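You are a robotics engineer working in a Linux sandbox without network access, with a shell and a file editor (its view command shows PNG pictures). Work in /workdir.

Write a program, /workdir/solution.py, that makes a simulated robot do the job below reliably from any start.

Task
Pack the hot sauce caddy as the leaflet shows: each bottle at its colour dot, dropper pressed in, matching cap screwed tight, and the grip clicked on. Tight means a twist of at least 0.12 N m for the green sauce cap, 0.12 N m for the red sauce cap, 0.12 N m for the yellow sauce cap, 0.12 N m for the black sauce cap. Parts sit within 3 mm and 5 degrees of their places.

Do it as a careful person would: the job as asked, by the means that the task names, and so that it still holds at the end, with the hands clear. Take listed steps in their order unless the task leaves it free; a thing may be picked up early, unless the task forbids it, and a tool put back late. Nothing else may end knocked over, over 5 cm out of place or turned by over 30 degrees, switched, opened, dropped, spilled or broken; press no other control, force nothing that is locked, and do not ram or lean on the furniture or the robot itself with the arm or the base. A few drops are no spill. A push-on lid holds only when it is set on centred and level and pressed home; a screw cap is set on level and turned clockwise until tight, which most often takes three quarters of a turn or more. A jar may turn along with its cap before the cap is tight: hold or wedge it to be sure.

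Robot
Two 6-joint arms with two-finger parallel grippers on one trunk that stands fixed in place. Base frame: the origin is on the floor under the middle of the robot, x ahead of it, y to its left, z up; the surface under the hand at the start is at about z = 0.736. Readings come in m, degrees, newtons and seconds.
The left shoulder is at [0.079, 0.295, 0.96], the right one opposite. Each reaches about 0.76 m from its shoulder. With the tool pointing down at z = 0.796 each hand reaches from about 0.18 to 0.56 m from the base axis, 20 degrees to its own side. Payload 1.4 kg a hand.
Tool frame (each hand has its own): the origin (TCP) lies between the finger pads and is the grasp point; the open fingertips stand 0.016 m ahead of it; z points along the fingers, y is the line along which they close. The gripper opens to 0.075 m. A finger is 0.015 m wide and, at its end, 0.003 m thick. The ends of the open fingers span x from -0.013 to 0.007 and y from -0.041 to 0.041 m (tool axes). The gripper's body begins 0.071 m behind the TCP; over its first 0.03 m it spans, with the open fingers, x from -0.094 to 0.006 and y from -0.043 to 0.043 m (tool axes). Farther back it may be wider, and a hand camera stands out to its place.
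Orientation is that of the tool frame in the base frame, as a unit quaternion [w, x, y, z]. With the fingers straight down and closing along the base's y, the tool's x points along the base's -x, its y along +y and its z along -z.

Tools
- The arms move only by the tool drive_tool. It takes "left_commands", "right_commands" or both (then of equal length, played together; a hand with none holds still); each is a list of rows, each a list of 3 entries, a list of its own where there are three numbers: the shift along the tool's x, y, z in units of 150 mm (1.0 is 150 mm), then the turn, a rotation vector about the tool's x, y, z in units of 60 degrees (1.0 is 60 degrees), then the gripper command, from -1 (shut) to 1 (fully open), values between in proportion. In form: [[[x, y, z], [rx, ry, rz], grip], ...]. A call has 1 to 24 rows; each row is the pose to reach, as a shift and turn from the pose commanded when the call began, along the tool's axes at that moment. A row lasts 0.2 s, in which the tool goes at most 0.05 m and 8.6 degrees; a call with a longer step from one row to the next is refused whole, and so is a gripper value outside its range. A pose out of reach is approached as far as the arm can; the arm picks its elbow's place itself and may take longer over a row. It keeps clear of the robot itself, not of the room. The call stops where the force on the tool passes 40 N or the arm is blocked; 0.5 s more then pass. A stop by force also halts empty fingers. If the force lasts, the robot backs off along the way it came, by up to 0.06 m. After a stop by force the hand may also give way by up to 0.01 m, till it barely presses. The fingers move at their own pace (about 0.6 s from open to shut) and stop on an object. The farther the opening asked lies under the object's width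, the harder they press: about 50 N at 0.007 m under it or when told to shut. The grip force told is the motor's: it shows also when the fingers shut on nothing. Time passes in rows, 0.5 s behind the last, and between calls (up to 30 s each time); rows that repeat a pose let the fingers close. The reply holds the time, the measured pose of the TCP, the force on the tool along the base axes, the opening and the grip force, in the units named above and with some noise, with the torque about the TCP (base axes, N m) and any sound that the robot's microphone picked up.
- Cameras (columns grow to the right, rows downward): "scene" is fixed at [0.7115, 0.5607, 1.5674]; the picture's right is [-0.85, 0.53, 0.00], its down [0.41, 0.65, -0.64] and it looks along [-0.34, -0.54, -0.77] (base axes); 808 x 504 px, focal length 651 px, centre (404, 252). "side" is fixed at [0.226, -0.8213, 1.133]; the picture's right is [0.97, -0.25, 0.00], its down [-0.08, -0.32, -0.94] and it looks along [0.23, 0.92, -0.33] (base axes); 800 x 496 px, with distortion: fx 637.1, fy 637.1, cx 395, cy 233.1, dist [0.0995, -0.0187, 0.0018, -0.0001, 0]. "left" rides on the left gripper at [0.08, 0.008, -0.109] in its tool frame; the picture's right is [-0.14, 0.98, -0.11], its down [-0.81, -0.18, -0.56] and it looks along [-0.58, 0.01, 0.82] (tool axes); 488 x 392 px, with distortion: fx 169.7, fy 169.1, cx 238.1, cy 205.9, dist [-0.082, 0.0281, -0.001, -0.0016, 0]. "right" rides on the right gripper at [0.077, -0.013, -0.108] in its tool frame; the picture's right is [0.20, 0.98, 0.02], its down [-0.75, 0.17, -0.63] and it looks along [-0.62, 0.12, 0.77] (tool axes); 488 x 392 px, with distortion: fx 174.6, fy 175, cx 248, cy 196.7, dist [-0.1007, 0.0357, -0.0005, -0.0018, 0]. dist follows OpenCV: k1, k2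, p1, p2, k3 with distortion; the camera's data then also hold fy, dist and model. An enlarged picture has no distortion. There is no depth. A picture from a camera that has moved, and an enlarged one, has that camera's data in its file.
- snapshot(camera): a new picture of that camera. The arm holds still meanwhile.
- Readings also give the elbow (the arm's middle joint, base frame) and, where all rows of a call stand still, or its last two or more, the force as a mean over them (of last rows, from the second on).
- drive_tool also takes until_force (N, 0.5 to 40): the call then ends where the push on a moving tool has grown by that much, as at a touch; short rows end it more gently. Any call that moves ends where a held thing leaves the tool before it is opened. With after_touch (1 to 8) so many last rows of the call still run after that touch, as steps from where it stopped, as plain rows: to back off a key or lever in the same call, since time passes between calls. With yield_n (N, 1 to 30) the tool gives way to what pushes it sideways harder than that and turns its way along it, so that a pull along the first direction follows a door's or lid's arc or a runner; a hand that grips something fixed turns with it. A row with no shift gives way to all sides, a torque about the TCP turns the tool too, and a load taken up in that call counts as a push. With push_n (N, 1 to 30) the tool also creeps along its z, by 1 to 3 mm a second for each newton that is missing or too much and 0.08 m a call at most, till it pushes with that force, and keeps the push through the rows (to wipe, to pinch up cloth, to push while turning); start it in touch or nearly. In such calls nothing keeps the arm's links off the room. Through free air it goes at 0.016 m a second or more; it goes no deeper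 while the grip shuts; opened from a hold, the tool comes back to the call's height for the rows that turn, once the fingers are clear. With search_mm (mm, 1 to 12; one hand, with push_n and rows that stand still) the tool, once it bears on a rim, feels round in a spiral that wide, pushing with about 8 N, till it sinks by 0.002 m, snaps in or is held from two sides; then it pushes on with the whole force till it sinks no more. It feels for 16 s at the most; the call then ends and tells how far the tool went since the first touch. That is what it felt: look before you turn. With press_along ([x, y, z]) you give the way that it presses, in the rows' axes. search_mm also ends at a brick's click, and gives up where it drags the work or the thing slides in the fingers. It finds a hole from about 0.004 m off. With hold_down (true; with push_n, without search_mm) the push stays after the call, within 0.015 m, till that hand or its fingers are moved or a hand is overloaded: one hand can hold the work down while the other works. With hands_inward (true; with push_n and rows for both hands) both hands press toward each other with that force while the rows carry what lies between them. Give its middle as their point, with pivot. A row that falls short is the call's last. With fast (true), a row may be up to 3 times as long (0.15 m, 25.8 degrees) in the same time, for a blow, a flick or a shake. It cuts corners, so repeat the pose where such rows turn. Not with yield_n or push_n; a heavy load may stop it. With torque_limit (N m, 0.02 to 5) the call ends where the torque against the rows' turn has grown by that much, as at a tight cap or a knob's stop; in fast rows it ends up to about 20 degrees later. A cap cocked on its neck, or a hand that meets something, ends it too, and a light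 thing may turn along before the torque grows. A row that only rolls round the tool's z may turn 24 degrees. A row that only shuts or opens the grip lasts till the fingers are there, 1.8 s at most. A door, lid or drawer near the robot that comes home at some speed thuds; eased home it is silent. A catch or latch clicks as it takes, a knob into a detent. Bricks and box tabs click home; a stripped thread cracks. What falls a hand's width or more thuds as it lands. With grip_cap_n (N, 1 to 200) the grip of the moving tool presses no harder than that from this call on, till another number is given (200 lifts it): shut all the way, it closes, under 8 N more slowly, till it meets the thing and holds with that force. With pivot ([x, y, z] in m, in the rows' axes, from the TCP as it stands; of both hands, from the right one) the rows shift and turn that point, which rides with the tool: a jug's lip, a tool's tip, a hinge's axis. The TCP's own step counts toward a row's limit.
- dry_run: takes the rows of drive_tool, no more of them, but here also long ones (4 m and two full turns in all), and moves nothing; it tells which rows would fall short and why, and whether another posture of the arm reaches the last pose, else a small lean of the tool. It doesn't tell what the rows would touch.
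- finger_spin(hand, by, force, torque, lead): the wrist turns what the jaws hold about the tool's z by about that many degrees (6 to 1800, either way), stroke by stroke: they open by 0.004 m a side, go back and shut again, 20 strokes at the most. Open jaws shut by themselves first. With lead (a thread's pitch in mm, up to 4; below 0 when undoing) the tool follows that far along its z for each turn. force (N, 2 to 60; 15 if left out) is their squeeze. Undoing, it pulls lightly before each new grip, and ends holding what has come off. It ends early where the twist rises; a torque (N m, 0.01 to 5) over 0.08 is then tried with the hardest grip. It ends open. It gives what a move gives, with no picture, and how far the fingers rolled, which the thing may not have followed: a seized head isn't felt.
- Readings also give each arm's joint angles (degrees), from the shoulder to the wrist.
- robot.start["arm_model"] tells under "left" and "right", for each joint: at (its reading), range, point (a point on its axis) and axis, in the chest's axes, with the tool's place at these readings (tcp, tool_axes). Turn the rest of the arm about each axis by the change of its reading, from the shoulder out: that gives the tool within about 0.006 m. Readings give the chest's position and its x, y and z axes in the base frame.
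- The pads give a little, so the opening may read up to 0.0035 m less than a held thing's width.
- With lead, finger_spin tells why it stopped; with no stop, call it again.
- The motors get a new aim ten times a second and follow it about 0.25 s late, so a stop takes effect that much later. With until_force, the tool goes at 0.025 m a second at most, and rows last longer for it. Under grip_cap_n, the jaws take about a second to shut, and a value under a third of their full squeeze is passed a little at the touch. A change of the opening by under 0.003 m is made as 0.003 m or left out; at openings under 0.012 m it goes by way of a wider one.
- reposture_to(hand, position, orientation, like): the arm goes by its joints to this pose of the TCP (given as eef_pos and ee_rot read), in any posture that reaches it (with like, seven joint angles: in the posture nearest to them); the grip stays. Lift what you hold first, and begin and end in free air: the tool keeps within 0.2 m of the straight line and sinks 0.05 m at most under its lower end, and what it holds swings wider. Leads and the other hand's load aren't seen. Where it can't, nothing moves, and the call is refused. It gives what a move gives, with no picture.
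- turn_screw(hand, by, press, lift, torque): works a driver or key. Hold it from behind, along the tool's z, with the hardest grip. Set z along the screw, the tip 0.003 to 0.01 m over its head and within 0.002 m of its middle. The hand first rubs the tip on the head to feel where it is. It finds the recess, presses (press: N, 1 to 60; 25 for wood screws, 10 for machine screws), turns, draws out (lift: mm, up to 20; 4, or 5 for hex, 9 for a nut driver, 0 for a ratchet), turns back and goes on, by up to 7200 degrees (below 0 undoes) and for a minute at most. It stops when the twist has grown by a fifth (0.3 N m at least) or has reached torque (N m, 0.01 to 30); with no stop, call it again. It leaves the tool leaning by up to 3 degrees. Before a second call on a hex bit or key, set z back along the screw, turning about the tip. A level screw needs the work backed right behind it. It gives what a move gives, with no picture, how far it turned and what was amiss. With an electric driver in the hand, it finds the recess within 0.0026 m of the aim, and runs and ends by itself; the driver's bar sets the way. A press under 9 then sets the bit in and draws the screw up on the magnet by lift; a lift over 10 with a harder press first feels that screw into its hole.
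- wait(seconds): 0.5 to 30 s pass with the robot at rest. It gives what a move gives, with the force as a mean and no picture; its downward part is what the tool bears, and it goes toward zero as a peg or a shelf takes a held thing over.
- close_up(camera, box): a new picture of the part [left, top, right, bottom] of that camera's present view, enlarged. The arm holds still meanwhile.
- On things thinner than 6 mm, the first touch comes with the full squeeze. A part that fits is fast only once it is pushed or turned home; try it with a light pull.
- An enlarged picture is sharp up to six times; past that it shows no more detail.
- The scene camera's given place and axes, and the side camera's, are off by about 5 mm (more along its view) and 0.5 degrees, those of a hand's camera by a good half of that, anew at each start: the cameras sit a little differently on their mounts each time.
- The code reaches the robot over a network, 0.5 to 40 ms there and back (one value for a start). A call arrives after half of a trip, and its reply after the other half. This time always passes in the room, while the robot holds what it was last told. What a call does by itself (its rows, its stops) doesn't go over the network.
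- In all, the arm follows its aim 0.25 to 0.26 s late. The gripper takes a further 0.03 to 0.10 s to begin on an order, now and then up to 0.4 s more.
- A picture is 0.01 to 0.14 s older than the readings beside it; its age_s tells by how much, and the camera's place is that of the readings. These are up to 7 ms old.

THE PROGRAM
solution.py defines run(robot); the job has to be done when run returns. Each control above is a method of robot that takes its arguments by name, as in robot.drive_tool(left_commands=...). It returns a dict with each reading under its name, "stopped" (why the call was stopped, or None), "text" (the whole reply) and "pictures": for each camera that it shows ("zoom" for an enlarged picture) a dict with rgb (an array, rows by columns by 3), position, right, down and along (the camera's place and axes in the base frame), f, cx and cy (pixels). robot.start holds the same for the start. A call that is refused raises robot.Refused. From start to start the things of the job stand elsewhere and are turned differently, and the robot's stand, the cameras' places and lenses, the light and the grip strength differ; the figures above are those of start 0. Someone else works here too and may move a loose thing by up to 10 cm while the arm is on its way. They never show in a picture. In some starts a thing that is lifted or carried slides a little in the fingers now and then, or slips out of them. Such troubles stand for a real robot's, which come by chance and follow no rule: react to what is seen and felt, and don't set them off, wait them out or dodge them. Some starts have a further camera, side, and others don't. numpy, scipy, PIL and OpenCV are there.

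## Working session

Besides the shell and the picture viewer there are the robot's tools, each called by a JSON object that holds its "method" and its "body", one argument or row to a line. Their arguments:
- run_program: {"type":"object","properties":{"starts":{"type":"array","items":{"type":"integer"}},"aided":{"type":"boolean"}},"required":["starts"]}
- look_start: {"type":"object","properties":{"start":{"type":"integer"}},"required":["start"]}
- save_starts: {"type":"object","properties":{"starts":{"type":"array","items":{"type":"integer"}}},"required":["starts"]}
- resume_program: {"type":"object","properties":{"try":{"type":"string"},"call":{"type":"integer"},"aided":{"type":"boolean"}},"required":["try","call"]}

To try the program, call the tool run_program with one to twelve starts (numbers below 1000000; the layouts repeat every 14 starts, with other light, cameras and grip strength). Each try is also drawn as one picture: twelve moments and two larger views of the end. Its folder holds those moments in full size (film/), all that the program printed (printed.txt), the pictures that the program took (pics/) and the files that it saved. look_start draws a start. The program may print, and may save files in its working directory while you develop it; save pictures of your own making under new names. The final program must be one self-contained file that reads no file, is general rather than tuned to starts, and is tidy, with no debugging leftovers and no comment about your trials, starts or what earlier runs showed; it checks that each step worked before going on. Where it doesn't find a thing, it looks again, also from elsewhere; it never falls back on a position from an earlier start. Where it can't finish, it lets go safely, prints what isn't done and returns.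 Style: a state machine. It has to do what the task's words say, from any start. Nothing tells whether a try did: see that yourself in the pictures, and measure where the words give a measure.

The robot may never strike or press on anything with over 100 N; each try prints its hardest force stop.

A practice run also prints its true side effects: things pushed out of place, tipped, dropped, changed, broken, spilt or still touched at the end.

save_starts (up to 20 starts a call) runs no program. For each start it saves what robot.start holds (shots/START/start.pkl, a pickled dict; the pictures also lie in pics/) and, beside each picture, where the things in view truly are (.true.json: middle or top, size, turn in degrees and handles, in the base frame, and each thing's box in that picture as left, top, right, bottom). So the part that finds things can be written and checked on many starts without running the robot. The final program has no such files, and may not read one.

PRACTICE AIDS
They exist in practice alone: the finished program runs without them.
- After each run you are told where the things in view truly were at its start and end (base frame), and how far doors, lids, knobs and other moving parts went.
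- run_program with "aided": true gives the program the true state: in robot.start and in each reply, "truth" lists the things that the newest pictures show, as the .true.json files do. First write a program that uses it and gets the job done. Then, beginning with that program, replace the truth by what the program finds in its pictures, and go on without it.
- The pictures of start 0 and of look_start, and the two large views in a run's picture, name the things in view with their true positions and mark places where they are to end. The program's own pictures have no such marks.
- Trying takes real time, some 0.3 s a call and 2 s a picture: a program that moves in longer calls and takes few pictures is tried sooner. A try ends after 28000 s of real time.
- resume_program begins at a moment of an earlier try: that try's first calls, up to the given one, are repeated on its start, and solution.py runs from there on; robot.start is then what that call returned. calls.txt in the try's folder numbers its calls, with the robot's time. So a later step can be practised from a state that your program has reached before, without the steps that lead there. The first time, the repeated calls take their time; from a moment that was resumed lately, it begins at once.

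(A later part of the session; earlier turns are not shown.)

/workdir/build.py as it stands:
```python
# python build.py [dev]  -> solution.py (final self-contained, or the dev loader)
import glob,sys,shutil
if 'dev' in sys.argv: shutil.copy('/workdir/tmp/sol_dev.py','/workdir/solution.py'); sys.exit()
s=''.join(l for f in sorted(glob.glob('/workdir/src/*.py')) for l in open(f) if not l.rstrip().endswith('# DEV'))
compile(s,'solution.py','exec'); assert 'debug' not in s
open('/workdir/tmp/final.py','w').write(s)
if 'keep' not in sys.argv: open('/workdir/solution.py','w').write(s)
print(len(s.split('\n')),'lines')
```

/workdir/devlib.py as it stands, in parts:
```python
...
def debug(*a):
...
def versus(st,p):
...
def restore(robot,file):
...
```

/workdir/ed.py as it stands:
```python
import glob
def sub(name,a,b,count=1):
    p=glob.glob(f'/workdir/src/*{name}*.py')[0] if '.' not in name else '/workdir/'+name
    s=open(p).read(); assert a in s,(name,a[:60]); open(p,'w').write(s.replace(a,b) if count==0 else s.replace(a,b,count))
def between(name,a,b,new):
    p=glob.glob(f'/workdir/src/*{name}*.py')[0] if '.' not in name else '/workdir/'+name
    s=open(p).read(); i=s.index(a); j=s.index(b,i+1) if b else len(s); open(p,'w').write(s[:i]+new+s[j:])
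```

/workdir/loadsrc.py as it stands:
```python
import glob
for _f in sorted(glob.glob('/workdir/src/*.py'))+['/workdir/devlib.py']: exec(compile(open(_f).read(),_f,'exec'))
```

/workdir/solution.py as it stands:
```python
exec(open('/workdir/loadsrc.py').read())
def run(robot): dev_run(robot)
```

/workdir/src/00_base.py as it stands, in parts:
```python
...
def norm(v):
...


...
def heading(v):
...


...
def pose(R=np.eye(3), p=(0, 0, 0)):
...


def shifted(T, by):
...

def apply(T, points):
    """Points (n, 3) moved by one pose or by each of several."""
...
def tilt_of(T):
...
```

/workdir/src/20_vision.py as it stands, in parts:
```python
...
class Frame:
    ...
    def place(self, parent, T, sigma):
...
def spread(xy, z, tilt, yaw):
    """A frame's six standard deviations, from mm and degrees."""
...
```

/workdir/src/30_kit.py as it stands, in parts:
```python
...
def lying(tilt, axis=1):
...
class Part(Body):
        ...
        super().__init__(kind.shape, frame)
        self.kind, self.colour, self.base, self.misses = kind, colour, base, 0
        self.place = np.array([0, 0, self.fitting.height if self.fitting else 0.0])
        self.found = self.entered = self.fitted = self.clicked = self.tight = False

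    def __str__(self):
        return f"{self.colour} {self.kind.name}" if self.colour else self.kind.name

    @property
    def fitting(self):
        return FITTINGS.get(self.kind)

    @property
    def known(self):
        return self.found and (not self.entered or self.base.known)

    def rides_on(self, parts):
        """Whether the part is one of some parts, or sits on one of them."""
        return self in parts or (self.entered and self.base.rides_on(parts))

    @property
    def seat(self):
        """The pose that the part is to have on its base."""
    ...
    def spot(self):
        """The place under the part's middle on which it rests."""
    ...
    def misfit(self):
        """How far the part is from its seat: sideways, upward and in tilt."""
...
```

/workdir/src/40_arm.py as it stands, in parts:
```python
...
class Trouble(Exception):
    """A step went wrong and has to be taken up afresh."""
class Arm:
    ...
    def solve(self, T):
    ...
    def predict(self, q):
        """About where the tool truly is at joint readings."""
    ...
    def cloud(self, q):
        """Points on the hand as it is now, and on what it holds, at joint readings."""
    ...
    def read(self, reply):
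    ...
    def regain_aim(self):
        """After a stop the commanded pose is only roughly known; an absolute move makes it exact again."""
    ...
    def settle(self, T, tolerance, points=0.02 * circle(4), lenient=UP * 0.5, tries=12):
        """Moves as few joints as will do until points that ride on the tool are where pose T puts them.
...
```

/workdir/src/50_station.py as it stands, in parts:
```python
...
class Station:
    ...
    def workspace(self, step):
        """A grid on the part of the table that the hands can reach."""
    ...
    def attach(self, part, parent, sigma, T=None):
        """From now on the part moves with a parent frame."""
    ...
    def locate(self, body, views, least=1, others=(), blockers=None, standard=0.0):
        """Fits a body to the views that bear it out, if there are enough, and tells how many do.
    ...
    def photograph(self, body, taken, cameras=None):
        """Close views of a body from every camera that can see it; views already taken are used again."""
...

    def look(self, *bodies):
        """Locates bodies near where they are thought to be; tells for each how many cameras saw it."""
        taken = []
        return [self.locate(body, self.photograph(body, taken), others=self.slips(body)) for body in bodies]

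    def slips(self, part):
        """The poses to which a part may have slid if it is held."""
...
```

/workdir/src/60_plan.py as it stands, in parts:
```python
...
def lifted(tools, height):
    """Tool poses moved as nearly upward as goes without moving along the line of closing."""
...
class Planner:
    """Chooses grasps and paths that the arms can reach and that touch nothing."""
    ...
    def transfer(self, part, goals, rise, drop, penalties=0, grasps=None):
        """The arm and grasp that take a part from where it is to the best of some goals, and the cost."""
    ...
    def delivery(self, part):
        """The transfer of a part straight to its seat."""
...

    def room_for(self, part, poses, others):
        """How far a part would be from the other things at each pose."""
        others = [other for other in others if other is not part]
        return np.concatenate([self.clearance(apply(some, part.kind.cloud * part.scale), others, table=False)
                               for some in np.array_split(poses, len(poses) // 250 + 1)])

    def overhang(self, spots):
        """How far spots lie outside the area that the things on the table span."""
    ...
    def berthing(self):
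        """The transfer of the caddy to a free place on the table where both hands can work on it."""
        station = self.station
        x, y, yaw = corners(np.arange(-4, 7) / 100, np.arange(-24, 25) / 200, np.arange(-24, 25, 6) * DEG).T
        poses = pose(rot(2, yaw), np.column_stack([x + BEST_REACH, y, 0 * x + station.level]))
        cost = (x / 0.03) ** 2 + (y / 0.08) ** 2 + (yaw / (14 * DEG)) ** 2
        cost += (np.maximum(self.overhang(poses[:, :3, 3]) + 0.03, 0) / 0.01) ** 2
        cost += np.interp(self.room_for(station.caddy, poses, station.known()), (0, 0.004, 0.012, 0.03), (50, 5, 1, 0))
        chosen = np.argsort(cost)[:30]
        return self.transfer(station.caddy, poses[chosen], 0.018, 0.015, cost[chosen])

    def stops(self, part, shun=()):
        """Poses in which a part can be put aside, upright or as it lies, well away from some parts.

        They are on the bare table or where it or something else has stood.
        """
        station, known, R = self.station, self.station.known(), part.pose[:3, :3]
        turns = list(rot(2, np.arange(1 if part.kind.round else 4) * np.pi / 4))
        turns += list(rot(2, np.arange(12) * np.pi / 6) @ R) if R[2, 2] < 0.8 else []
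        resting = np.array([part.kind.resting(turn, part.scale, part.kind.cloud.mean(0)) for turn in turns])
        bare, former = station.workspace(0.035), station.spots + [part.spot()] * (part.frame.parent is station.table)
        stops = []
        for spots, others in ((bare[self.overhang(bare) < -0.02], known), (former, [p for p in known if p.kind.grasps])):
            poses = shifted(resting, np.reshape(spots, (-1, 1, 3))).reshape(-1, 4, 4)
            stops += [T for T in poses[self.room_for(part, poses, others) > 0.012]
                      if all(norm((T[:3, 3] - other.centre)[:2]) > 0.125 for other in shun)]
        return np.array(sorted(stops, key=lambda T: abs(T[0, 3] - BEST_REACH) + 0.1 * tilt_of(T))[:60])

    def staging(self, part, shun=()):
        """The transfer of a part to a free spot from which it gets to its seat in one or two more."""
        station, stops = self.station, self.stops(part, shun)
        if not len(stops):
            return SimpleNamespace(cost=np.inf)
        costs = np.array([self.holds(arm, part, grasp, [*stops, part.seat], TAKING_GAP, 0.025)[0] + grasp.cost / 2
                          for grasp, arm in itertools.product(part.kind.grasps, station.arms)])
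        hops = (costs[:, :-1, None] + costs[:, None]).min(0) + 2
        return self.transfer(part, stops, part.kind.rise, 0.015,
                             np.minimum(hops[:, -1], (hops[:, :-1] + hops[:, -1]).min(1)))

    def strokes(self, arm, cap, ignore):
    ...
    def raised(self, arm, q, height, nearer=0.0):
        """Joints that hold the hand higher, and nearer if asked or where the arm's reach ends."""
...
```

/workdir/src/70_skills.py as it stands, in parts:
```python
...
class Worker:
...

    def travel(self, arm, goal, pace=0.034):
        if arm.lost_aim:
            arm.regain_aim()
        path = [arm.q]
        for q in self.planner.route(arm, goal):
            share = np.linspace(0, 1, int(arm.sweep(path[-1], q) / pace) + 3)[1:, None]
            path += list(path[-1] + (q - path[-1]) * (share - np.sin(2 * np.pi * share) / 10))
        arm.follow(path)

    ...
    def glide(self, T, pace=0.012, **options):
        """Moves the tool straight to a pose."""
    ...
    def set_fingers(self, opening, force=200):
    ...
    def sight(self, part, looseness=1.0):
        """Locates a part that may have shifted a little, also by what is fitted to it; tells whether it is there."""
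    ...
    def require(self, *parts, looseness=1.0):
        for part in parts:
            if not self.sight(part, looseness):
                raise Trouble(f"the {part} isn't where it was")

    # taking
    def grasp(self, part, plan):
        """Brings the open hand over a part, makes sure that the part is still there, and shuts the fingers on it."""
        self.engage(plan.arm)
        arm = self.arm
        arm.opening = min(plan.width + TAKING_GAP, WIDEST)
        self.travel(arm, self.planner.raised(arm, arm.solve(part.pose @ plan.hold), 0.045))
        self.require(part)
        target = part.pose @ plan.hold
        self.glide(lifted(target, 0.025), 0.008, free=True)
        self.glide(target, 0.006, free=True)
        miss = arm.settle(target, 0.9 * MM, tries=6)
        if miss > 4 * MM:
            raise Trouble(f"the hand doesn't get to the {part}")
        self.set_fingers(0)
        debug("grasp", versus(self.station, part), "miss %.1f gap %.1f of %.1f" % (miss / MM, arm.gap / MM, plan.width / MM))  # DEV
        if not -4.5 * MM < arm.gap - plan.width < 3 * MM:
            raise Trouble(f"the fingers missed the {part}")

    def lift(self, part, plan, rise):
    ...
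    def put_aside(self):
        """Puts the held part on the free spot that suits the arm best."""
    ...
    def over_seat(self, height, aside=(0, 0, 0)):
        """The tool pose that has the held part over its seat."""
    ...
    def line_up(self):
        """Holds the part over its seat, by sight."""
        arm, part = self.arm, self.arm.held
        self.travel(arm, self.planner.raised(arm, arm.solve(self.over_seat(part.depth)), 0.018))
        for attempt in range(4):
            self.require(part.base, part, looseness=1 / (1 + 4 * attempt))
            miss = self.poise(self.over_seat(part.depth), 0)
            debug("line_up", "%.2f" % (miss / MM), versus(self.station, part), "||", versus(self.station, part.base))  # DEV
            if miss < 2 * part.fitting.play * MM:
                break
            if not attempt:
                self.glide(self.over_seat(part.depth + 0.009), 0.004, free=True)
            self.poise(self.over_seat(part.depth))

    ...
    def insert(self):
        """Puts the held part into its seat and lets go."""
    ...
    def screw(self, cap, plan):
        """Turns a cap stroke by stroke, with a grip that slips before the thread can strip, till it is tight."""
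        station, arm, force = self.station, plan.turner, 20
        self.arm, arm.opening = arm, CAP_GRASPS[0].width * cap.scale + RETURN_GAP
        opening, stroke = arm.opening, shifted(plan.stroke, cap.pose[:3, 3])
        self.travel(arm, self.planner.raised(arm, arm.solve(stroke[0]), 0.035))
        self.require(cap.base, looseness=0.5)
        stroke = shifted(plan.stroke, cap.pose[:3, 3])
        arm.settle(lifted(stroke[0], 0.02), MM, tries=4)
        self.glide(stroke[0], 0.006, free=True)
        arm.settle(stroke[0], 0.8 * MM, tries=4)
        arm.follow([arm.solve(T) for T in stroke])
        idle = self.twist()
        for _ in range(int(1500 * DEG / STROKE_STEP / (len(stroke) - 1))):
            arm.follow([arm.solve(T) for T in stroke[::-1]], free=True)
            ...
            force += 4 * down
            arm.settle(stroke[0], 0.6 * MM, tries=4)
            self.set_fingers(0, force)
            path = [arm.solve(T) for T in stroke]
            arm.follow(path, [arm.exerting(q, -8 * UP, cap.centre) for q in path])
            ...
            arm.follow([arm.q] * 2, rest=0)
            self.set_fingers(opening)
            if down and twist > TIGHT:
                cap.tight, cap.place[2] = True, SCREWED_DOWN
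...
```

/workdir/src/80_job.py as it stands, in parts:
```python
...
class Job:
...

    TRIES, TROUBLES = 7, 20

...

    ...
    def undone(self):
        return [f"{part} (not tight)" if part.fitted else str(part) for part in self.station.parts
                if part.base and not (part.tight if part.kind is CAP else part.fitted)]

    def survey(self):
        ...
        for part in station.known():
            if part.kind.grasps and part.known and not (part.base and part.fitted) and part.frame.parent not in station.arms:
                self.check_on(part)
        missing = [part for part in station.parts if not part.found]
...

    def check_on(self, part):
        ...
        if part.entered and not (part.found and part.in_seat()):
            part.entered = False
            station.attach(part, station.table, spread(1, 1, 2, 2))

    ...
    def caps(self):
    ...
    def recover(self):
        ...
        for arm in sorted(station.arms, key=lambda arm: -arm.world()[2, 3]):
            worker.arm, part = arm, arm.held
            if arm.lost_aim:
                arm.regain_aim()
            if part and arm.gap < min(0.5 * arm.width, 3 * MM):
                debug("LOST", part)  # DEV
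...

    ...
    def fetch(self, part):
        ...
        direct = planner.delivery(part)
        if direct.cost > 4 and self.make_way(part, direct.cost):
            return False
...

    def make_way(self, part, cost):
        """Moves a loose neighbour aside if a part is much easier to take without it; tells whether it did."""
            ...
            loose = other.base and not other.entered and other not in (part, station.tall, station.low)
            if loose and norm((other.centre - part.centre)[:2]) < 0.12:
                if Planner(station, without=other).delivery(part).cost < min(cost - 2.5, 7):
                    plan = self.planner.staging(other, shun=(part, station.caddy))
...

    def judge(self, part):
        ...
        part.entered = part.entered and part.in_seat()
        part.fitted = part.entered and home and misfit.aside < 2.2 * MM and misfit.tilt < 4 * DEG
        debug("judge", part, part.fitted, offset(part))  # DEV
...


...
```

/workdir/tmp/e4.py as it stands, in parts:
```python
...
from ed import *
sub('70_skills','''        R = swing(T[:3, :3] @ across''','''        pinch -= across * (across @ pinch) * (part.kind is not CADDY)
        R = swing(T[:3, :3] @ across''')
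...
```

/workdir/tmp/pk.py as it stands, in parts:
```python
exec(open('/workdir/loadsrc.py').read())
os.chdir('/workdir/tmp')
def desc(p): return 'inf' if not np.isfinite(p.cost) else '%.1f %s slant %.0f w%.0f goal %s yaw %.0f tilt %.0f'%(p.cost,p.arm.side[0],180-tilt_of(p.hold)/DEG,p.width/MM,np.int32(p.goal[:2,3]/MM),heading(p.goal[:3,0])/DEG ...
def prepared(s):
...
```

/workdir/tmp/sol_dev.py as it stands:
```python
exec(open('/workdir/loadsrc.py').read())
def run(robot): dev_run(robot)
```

```bash
cd /workdir && cat > tmp/e3.py <<'E'
import sys; sys.path.insert(0,'/workdir')
from ed import *
sub('70_skills','''    def travel(self, arm, goal, pace=0.034):
        if arm.lost_aim:
            arm.regain_aim()
        path = [arm.q]
''','''    def travel(self, arm, goal):
        if arm.lost_aim:
            arm.regain_aim()
        path, pace = [arm.q], 0.025 if arm.held else 0.034
''')
sub('70_skills','''        for part in parts:
            if not self.sight(part, looseness):
                raise Trouble(f"the {part} isn't where it was")
''','''        """Locates parts; for a fitted one that can't be seen, its base will do."""
        for part in parts:
            while not self.sight(part, looseness):
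                if not (part.base and part.fitted):
                    raise Trouble(f"the {part} isn't where it was")
                part = part.base
''')
sub('70_skills','''        target = part.pose @ plan.hold
        self.glide(lifted(target, 0.025), 0.008, free=True)
        self.glide(target, 0.006, free=True)
        miss = arm.settle(target, 0.9 * MM, tries=6)
        if miss > 4 * MM:
            raise Trouble(f"the hand doesn't get to the {part}")
        self.set_fingers(0)
        debug("grasp", versus(self.station, part), "miss %.1f gap %.1f of %.1f" % (miss / MM, arm.gap / MM, plan.width / MM))  # DEV
        if not -4.5 * MM < arm.gap - plan.width < 3 * MM:
            raise Trouble(f"the fingers missed the {part}")
''','''        self.glide(lifted(part.pose @ plan.hold, 0.025), 0.008, free=True)
        self.glide(part.pose @ plan.hold, 0.006, free=True)
        if part.kind.small:
            self.require(part, looseness=0.1)
        self.pinch(part, part.pose @ plan.hold, plan.width)
        debug("grasp", versus(self.station, part), "gap %.1f of %.1f" % (arm.gap / MM, plan.width / MM))  # DEV

    def pinch(self, part, tool, width, force=200):
        """Shuts the fingers on a part once the tool has got to a pose."""
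        if self.arm.settle(tool, 0.8 * MM, tries=7) > 3.5 * MM:
            raise Trouble(f"the hand doesn't get to the {part}")
        self.set_fingers(0, force)
        if not -4.5 * MM < self.arm.gap - width < 3 * MM:
            raise Trouble(f"the fingers missed the {part}")
''')
sub('70_skills','''        self.travel(arm, self.planner.raised(arm, arm.solve(self.over_seat(part.depth)), 0.018))
''','''        off_divider = part.place * MM * (0, 0.3, 0)
        self.travel(arm, self.planner.raised(arm, arm.solve(self.over_seat(part.depth, off_divider)), 0.018))
''')
sub('70_skills','''        station, arm, force = self.station, plan.turner, 20
        self.arm, arm.opening = arm, CAP_GRASPS[0].width * cap.scale + RETURN_GAP
        opening, stroke = arm.opening, shifted(plan.stroke, cap.pose[:3, 3])
''','''        station, arm, force, width = self.station, plan.turner, 20, CAP_GRASPS[0].width * cap.scale
        self.arm, arm.opening = arm, width + RETURN_GAP
        stroke = shifted(plan.stroke, cap.pose[:3, 3])
''')
sub('70_skills','''        arm.settle(lifted(stroke[0], 0.02), MM, tries=4)
''','''        arm.settle(arm.predict(self.planner.raised(arm, arm.solve(stroke[0]), 0.02)), MM, tries=4)
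''')
sub('70_skills','''            arm.settle(stroke[0], 0.6 * MM, tries=4)
            self.set_fingers(0, force)
''','''            self.pinch(cap, stroke[0], width, force)
''')
sub('70_skills','self.set_fingers(opening)\n            if down','self.set_fingers(width + RETURN_GAP)\n            if down')
sub('50_station','''        return [self.locate(body, self.photograph(body, taken), others=self.slips(body)) for body in bodies]
''','''        return [self.locate(part, self.photograph(part, taken), others=self.slips(part),
                            standard=0.78 * (part.kind.small and part.frame.parent is self.table)) for part in parts]
''')
sub('50_station','''    def look(self, *bodies):
        """Locates bodies near''','''    def look(self, *parts):
        """Locates parts near''')
sub('80_job','''            if part.kind.grasps and part.known and not (part.base and part.fitted) and part.frame.parent not in station.arms:
''','''            if part.kind.grasps and part.known and not part.done and part.frame.parent not in station.arms:
''')
sub('80_job','''                if part.base and not (part.tight if part.kind is CAP else part.fitted)]''','''                if part.base and not part.done]''')
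sub('30_kit','''    def rides_on(self''','''    @property
    def done(self):
        return self.tight if self.kind is CAP else self.fitted and self.base is not None

    def rides_on(self''')
sub('80_job','''            part.entered = False
            station.attach(part, station.table, spread(1, 1, 2, 2))''','''            part.entered = part.fitted = False
            station.attach(part, station.table, spread(1, 1, 2, 2))''')
sub('80_job','''            worker.arm, part = arm, arm.held
            if arm.lost_aim:
                arm.regain_aim()
''','''            worker.arm, part = arm, arm.held
            arm.regain_aim()
''')
sub('80_job','''            if arm.lost_aim:
                arm.regain_aim()
            self.worker.put_aside()''','''            arm.regain_aim()
            self.worker.put_aside()''')
sub('80_job','TRIES, TROUBLES = 7, 20','TRIES, TROUBLES = 10, 25')
sub('80_job','''        part.fitted = part.entered and home and misfit.aside < 2.2 * MM and misfit.tilt < 4 * DEG''',
'''        centred = misfit.aside < np.interp(self.tries[part], (3, 8), (2 * MM, 2.8 * MM))
        part.fitted = part.entered and home and centred and misfit.tilt < 4 * DEG''')
between('60_plan','''    def stops(self''','''    def staging(''','''    def stops(self, part, shun=()):
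        """Poses in which a part can be put aside, about as upright as it is or more so, well away from some parts.

        They are on the bare table or where it or something else has stood.
        """
        station, kind, known, random = self.station, part.kind, self.station.known(), np.random.default_rng(0)
        bare, former = station.workspace(0.035), station.spots + [part.spot()] * (part.frame.parent is station.table)
        places = (bare[self.overhang(bare) < -0.02], known), (former, [other for other in known if other.kind.grasps])
        stops = []
        for rest in [R for R in kind.rests if tilt_of(R) < tilt_of(part.pose) + 20 * DEG]:
            yaws = np.arange(12) * np.pi / 6 if abs(rest[2, 2]) < 0.99 else np.arange(1 if kind.round else 4) * np.pi / 4
            resting, free = np.array([kind.resting(R, part.scale, kind.cloud.mean(0)) for R in rot(2, yaws) @ rest]), []
            for spots, others in places:
                poses = shifted(resting, np.reshape(spots, (-1, 1, 3))).reshape(-1, 4, 4)
                free += [T for T in poses[self.room_for(part, poses, others) > 0.012]
                         if all(norm((T[:3, 3] - other.centre)[:2]) > 0.125 for other in shun)]
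            stops += sorted(free, key=lambda T: abs(T[0, 3] - BEST_REACH) + 0.1 * random.random())[:50]
        return np.array(stops)

''')
E
python tmp/e3.py; grep -H "STOPPED" runs/*/log.txt | cut -c1-110; cat runs/03[0-5]*/log.txt runs/029*/log.txt | grep -c "\] held "; ls -d runs/03[0-5]* runs/029* | tr '\n' ' '; cat > tmp/t1.py <<'E'
import sys; sys.argv=sys.argv[:1]
exec(open('/workdir/tmp/pk.py').read())
job,_=restore(SimpleNamespace(),'/workdir/runs/035_start3/ck/1885.pkl'); st=job.station; P=job.planner
p=st.caps[1]
for k in range(3):
    t0=time.time(); d=P.delivery(p); s=P.staging(p); print(desc(d),'|',desc(s),time.time()-t0)
    if d.cost<7: break
    st.attach(p,st.table,np.zeros(6),s.goal)
E
python tmp/t1.py
```

```text
runs/030_start3/log.txt:[303] STOPPED stopped in row 6 (left hand): the held thing left the tool; the commande
runs/035_start3/log.txt:[1835] STOPPED stopped in row 16 (left hand): the held thing left the tool; the comman
runs/035_start5/log.txt:[772] STOPPED stopped in row 14 (right hand): the held thing left the tool; the comman
runs/035_start6/log.txt:[363] STOPPED stopped in row 5 (left hand): the held thing left the tool; the commande
runs/035_start9/log.txt:[1068] STOPPED stopped in row 10 (right hand): the held thing left the tool; the comma
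298
runs/029_start0 runs/029_start1 runs/029_start10 runs/029_start11 runs/029_start12 runs/029_start2 runs/029_start3 runs/029_start4 runs/029_start5 runs/029_start6 runs/029_start7 runs/029_start8 runs/029_start9 runs/030_start0 runs/030_start11 runs/030_start2 runs/030_start3 runs/031_start0 runs/032_start0 runs/032_start1 runs/032_start10 runs/032_start12 runs/032_start3 runs/032_start4 runs/032_start5 runs/032_start7 runs/032_start9 runs/033_start10 runs/034_start3 runs/035_start0 runs/035_start1 runs/035_start10 runs/035_start11 runs/035_start13 runs/035_start3 runs/035_start4 runs/035_start5 runs/035_start6 runs/035_start9 inf | inf 9.980942964553833Traceback (most recent call last):
  File "/workdir/tmp/t1.py", line 8, in <module>
    st.attach(p,st.table,np.zeros(6),s.goal)
                                     ^^^^^^
AttributeError: 'types.SimpleNamespace' object has no attribute 'goal'
```

```bash
cd /workdir && cat > tmp/e4.py <<'E'
import sys; sys.path.insert(0,'/workdir')
from ed import *
sub('60_plan','''        return self.transfer(part, stops, part.kind.rise, 0.015,
                             np.minimum(hops[:, -1], (hops[:, :-1] + hops[:, -1]).min(1)))
''','''        onward = np.minimum(hops[:, -1], (hops[:, :-1] + hops[:, -1]).min(1))
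        plan = self.transfer(part, stops, part.kind.rise, 0.015, onward)
        if np.isinf(plan.cost) and part.kind.small:
            plan = self.transfer(part, np.array([self.leaning(part, T) for T in stops]), part.kind.rise, 0.015, onward)
        return plan

    @staticmethod
    def leaning(part, T):
        """A pose from which a small part tips back into a resting one when it is let go."""
        points, leaned = part.kind.cloud * part.scale, T @ pose(lying(25))
        return shifted(leaned, (apply(T, points)[:, 2].min() - apply(leaned, points)[:, 2].min()) * UP)
''')
sub('60_plan','''        station, stops = self.station, self.stops(part, shun)
''','''        station, stops = self.station, self.stops(part, shun)
''')
E
python tmp/e4.py; python tmp/t1.py; cat > tmp/mc.py <<'E'
import sys; A=sys.argv[1:]; sys.argv=sys.argv[:1]
exec(open('/workdir/tmp/pk.py').read())
what,tilt,N=A[0],float(A[1]),int(A[2]); rng=np.random.default_rng(int(tilt)); z=np.zeros(6)
for n in range(N):
    s=int(rng.choice([0,1,2,3,4,6,8,9,11])); job,st,P=prepared(s)
    for b,k in zip(st.bottles,rng.permutation(4)): b.place[:2]=np.multiply(CELLS[k],(DOT_X,DOT_Y))
    order=[st.low,st.tall,*st.bottles,*st.droppers,*st.caps,st.grip]; p=getattr(st,what); p=p[rng.integers(4)] if isinstance(p,list) else p
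    for o in order[:order.index(p)]:
        st.spots.append(o.spot()) if o.kind in(BOTTLE,CAP) else 0
        st.attach(o,o.base.frame,z,o.seat); o.entered=o.fitted=o.found=True
    a=p.centre
    while 1:
        c=a+(p.seat[:3,3]-a)*rng.uniform(.1,.9)+rng.normal(size=3)*.04; R=rot(2,rng.uniform(0,6.3))@lying(tilt,1 if p.kind.round else 0); ok=False
        for h in(0,.0102*st.scale):
            c[2]=st.level+h; T=shifted(p.kind.resting(R,p.scale,p.kind.cloud.mean(0)),c)
            if P.room_for(p,T[None],st.known())[0]>0 and c[0]>.28: ok=True; break
        if ok: break
    st.attach(p,st.table,z,T); t0=time.time(); out=[]; room=P.room_for(p,T[None],[o for o in st.known() if o.kind.grasps])[0]
    for k in range(4):
        d=P.delivery(p); pl=d if d.cost<7 else min(d,P.staging(p),key=lambda p:p.cost)
        if not np.isfinite(pl.cost): out.append('INF'); break
        out.append('%.1f%s%s'%(pl.cost,pl.arm.side[0],'' if pl is d else '>%.0f'%(tilt_of(pl.goal)/DEG)))
        if pl is d: break
        g=pl.goal; r=min(p.kind.rests,key=lambda R:abs(tilt_of(R)-tilt_of(g)))
        if abs(tilt_of(r)-tilt_of(g))>.1: 
            low=apply(g,p.kind.cloud*p.scale)[:,2].min(); g=g@pose(lying(-25)); g=shifted(g,(low-apply(g,p.kind.cloud*p.scale)[:,2].min())*UP)
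        st.attach(p,st.table,z,g)
    print(what,tilt,s,np.int32(c[:2]/MM),'axis %.0f room %.0f'%(heading(R[:,2])/DEG,room/MM),*out,'%.0fs'%(time.time()-t0),flush=True)
E
(timeout 550 python tmp/mc.py droppers 122 10 > tmp/o1.txt 2>&1; timeout 200 python tmp/mc.py droppers 50 8 >> tmp/o1.txt 2>&1 ) & timeout 200 python tmp/mc.py caps 90 8; timeout 300 python tmp/mc.py bottles 91 8;  cat tmp/o1.txt
```

```text
inf | 11.7 l slant 140 w27 goal [415 252] yaw -90 tilt 115 10.60334038734436
inf | 10.7 l slant 90 w27 goal [408 272] yaw -60 tilt 90 8.881654739379883
5.1 l slant 60 w27 goal [430  18] yaw -0 tilt 0 | 10.7 l slant 90 w27 goal [408 272] yaw -60 tilt 90 9.430378198623657
caps 90.0 6 [312  90] axis 148 room 7 4.2r 0s
caps 90.0 4 [301  55] axis -45 room 9 13.0l>90 4.5r 8s
caps 90.0 4 [337  98] axis 40 room 30 3.7l 0s
caps 90.0 3 [415 167] axis 38 room 24 5.2l 0s
caps 90.0 4 [314 233] axis -43 room 18 9.4l>90 6.4l>0 1.5l 14s
caps 90.0 1 [362  91] axis -120 room 27 4.3r 0s
caps 90.0 6 [408 114] axis -141 room 21 10.6l>90 4.3l 9s
caps 90.0 4 [334 244] axis -139 room 22 4.7r 0s
bottles 91.0 8 [499 152] axis 128 room 21 INF 5s
bottles 91.0 9 [610 237] axis 106 room 30 4.5l 0s
bottles 91.0 9 [518 189] axis -92 room 21 8.6r 6s
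bottles 91.0 0 [502  99] axis -62 room 30 5.2r 0s
bottles 91.0 1 [562  98] axis 19 room 30 15.9l>91 8.8l>0 1.1l 13s
bottles 91.0 1 [465 232] axis 162 room 12 12.9r 7s
bottles 91.0 2 [500 119] axis 52 room 23 9.4l>0 1.2l 7s
bottles 91.0 3 [595 169] axis -32 room 2 INF 6s
droppers 122.0 9 [368 -73] axis 27 room 30 13.0l>122 6.3l 15s
droppers 122.0 3 [ 532 -248] axis -55 room 30 19.7r>122 10.2l>50 2.3l 32s
droppers 122.0 0 [ 582 -290] axis 125 room 18 7.8r 21s
droppers 122.0 4 [ 478 -113] axis -51 room 8 9.9r>50 2.4l 13s
droppers 122.0 9 [ 449 -133] axis -137 room 10 12.4r>122 6.6r 13s
```

```bash
cd /workdir && cat > tmp/e5.py <<'E'
import sys; sys.path.insert(0,'/workdir')
from ed import *
sub('80_job','''        if direct.cost > 4 and self.make_way(part, direct.cost):''','''        if direct.cost > 4 and self.make_way(part):''')
sub('80_job','''    def make_way(self, part, cost):''','''    def make_way(self, part):''')
sub('80_job','''        station = self.station
        for other in station.known():
            loose =''','''        station, effort = self.station, self.planner.effort(part)
        for other in station.known():
            loose =''')
sub('80_job','''            if loose and norm((other.centre - part.centre)[:2]) < 0.12:
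                if Planner(station, without=other).delivery(part).cost < min(cost - 2.5, 7):''','''            if loose and norm((other.centre - part.centre)[:2]) < 0.14:
                if Planner(station, without=other).effort(part) < min(effort - 2.5, 0.7 * effort):''')
sub('60_plan','''    def room_for(self''','''    def effort(self, part):
        """About what it costs to get a part to its seat, straight or by way of a stop."""
        return min(self.delivery(part).cost, 6 + self.transfer(part, [part.pose], part.kind.rise, 0).cost)

    def room_for(self''')
E
python tmp/e5.py; sleep 120; cat tmp/o1.txt | tail -13; pkill -f tmp/mc.py; python build.py dev; rm -rf runs/03[0-5]*/pics
```

```text
droppers 122.0 3 [442 -26] axis 57 room 6 INF 15s
droppers 122.0 8 [ 374 -277] axis 66 room 30 12.5r>50 2.2r 17s
droppers 122.0 9 [482 -45] axis -134 room 27 6.7r 0s
droppers 122.0 0 [449 -81] axis -112 room 19 INF 21s
droppers 122.0 3 [435 -37] axis -137 room 5 INF 14s
droppers 50.0 9 [513  -9] axis -159 room 30 2.8r 1s
droppers 50.0 4 [ 375 -225] axis -5 room 6 5.0r 0s
droppers 50.0 11 [ 290 -200] axis 85 room 30 2.5r 1s
droppers 50.0 11 [521  -9] axis -24 room 30 4.9r 0s
droppers 50.0 2 [ 403 -298] axis 69 room 30 2.6r 0s
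droppers 50.0 4 [ 302 -101] axis -159 room 7 2.8l 1s
droppers 50.0 6 [473 -71] axis 7 room 28 4.4r 0s
droppers 50.0 8 [ 445 -170] axis 147 room 30 2.6r 1s
```

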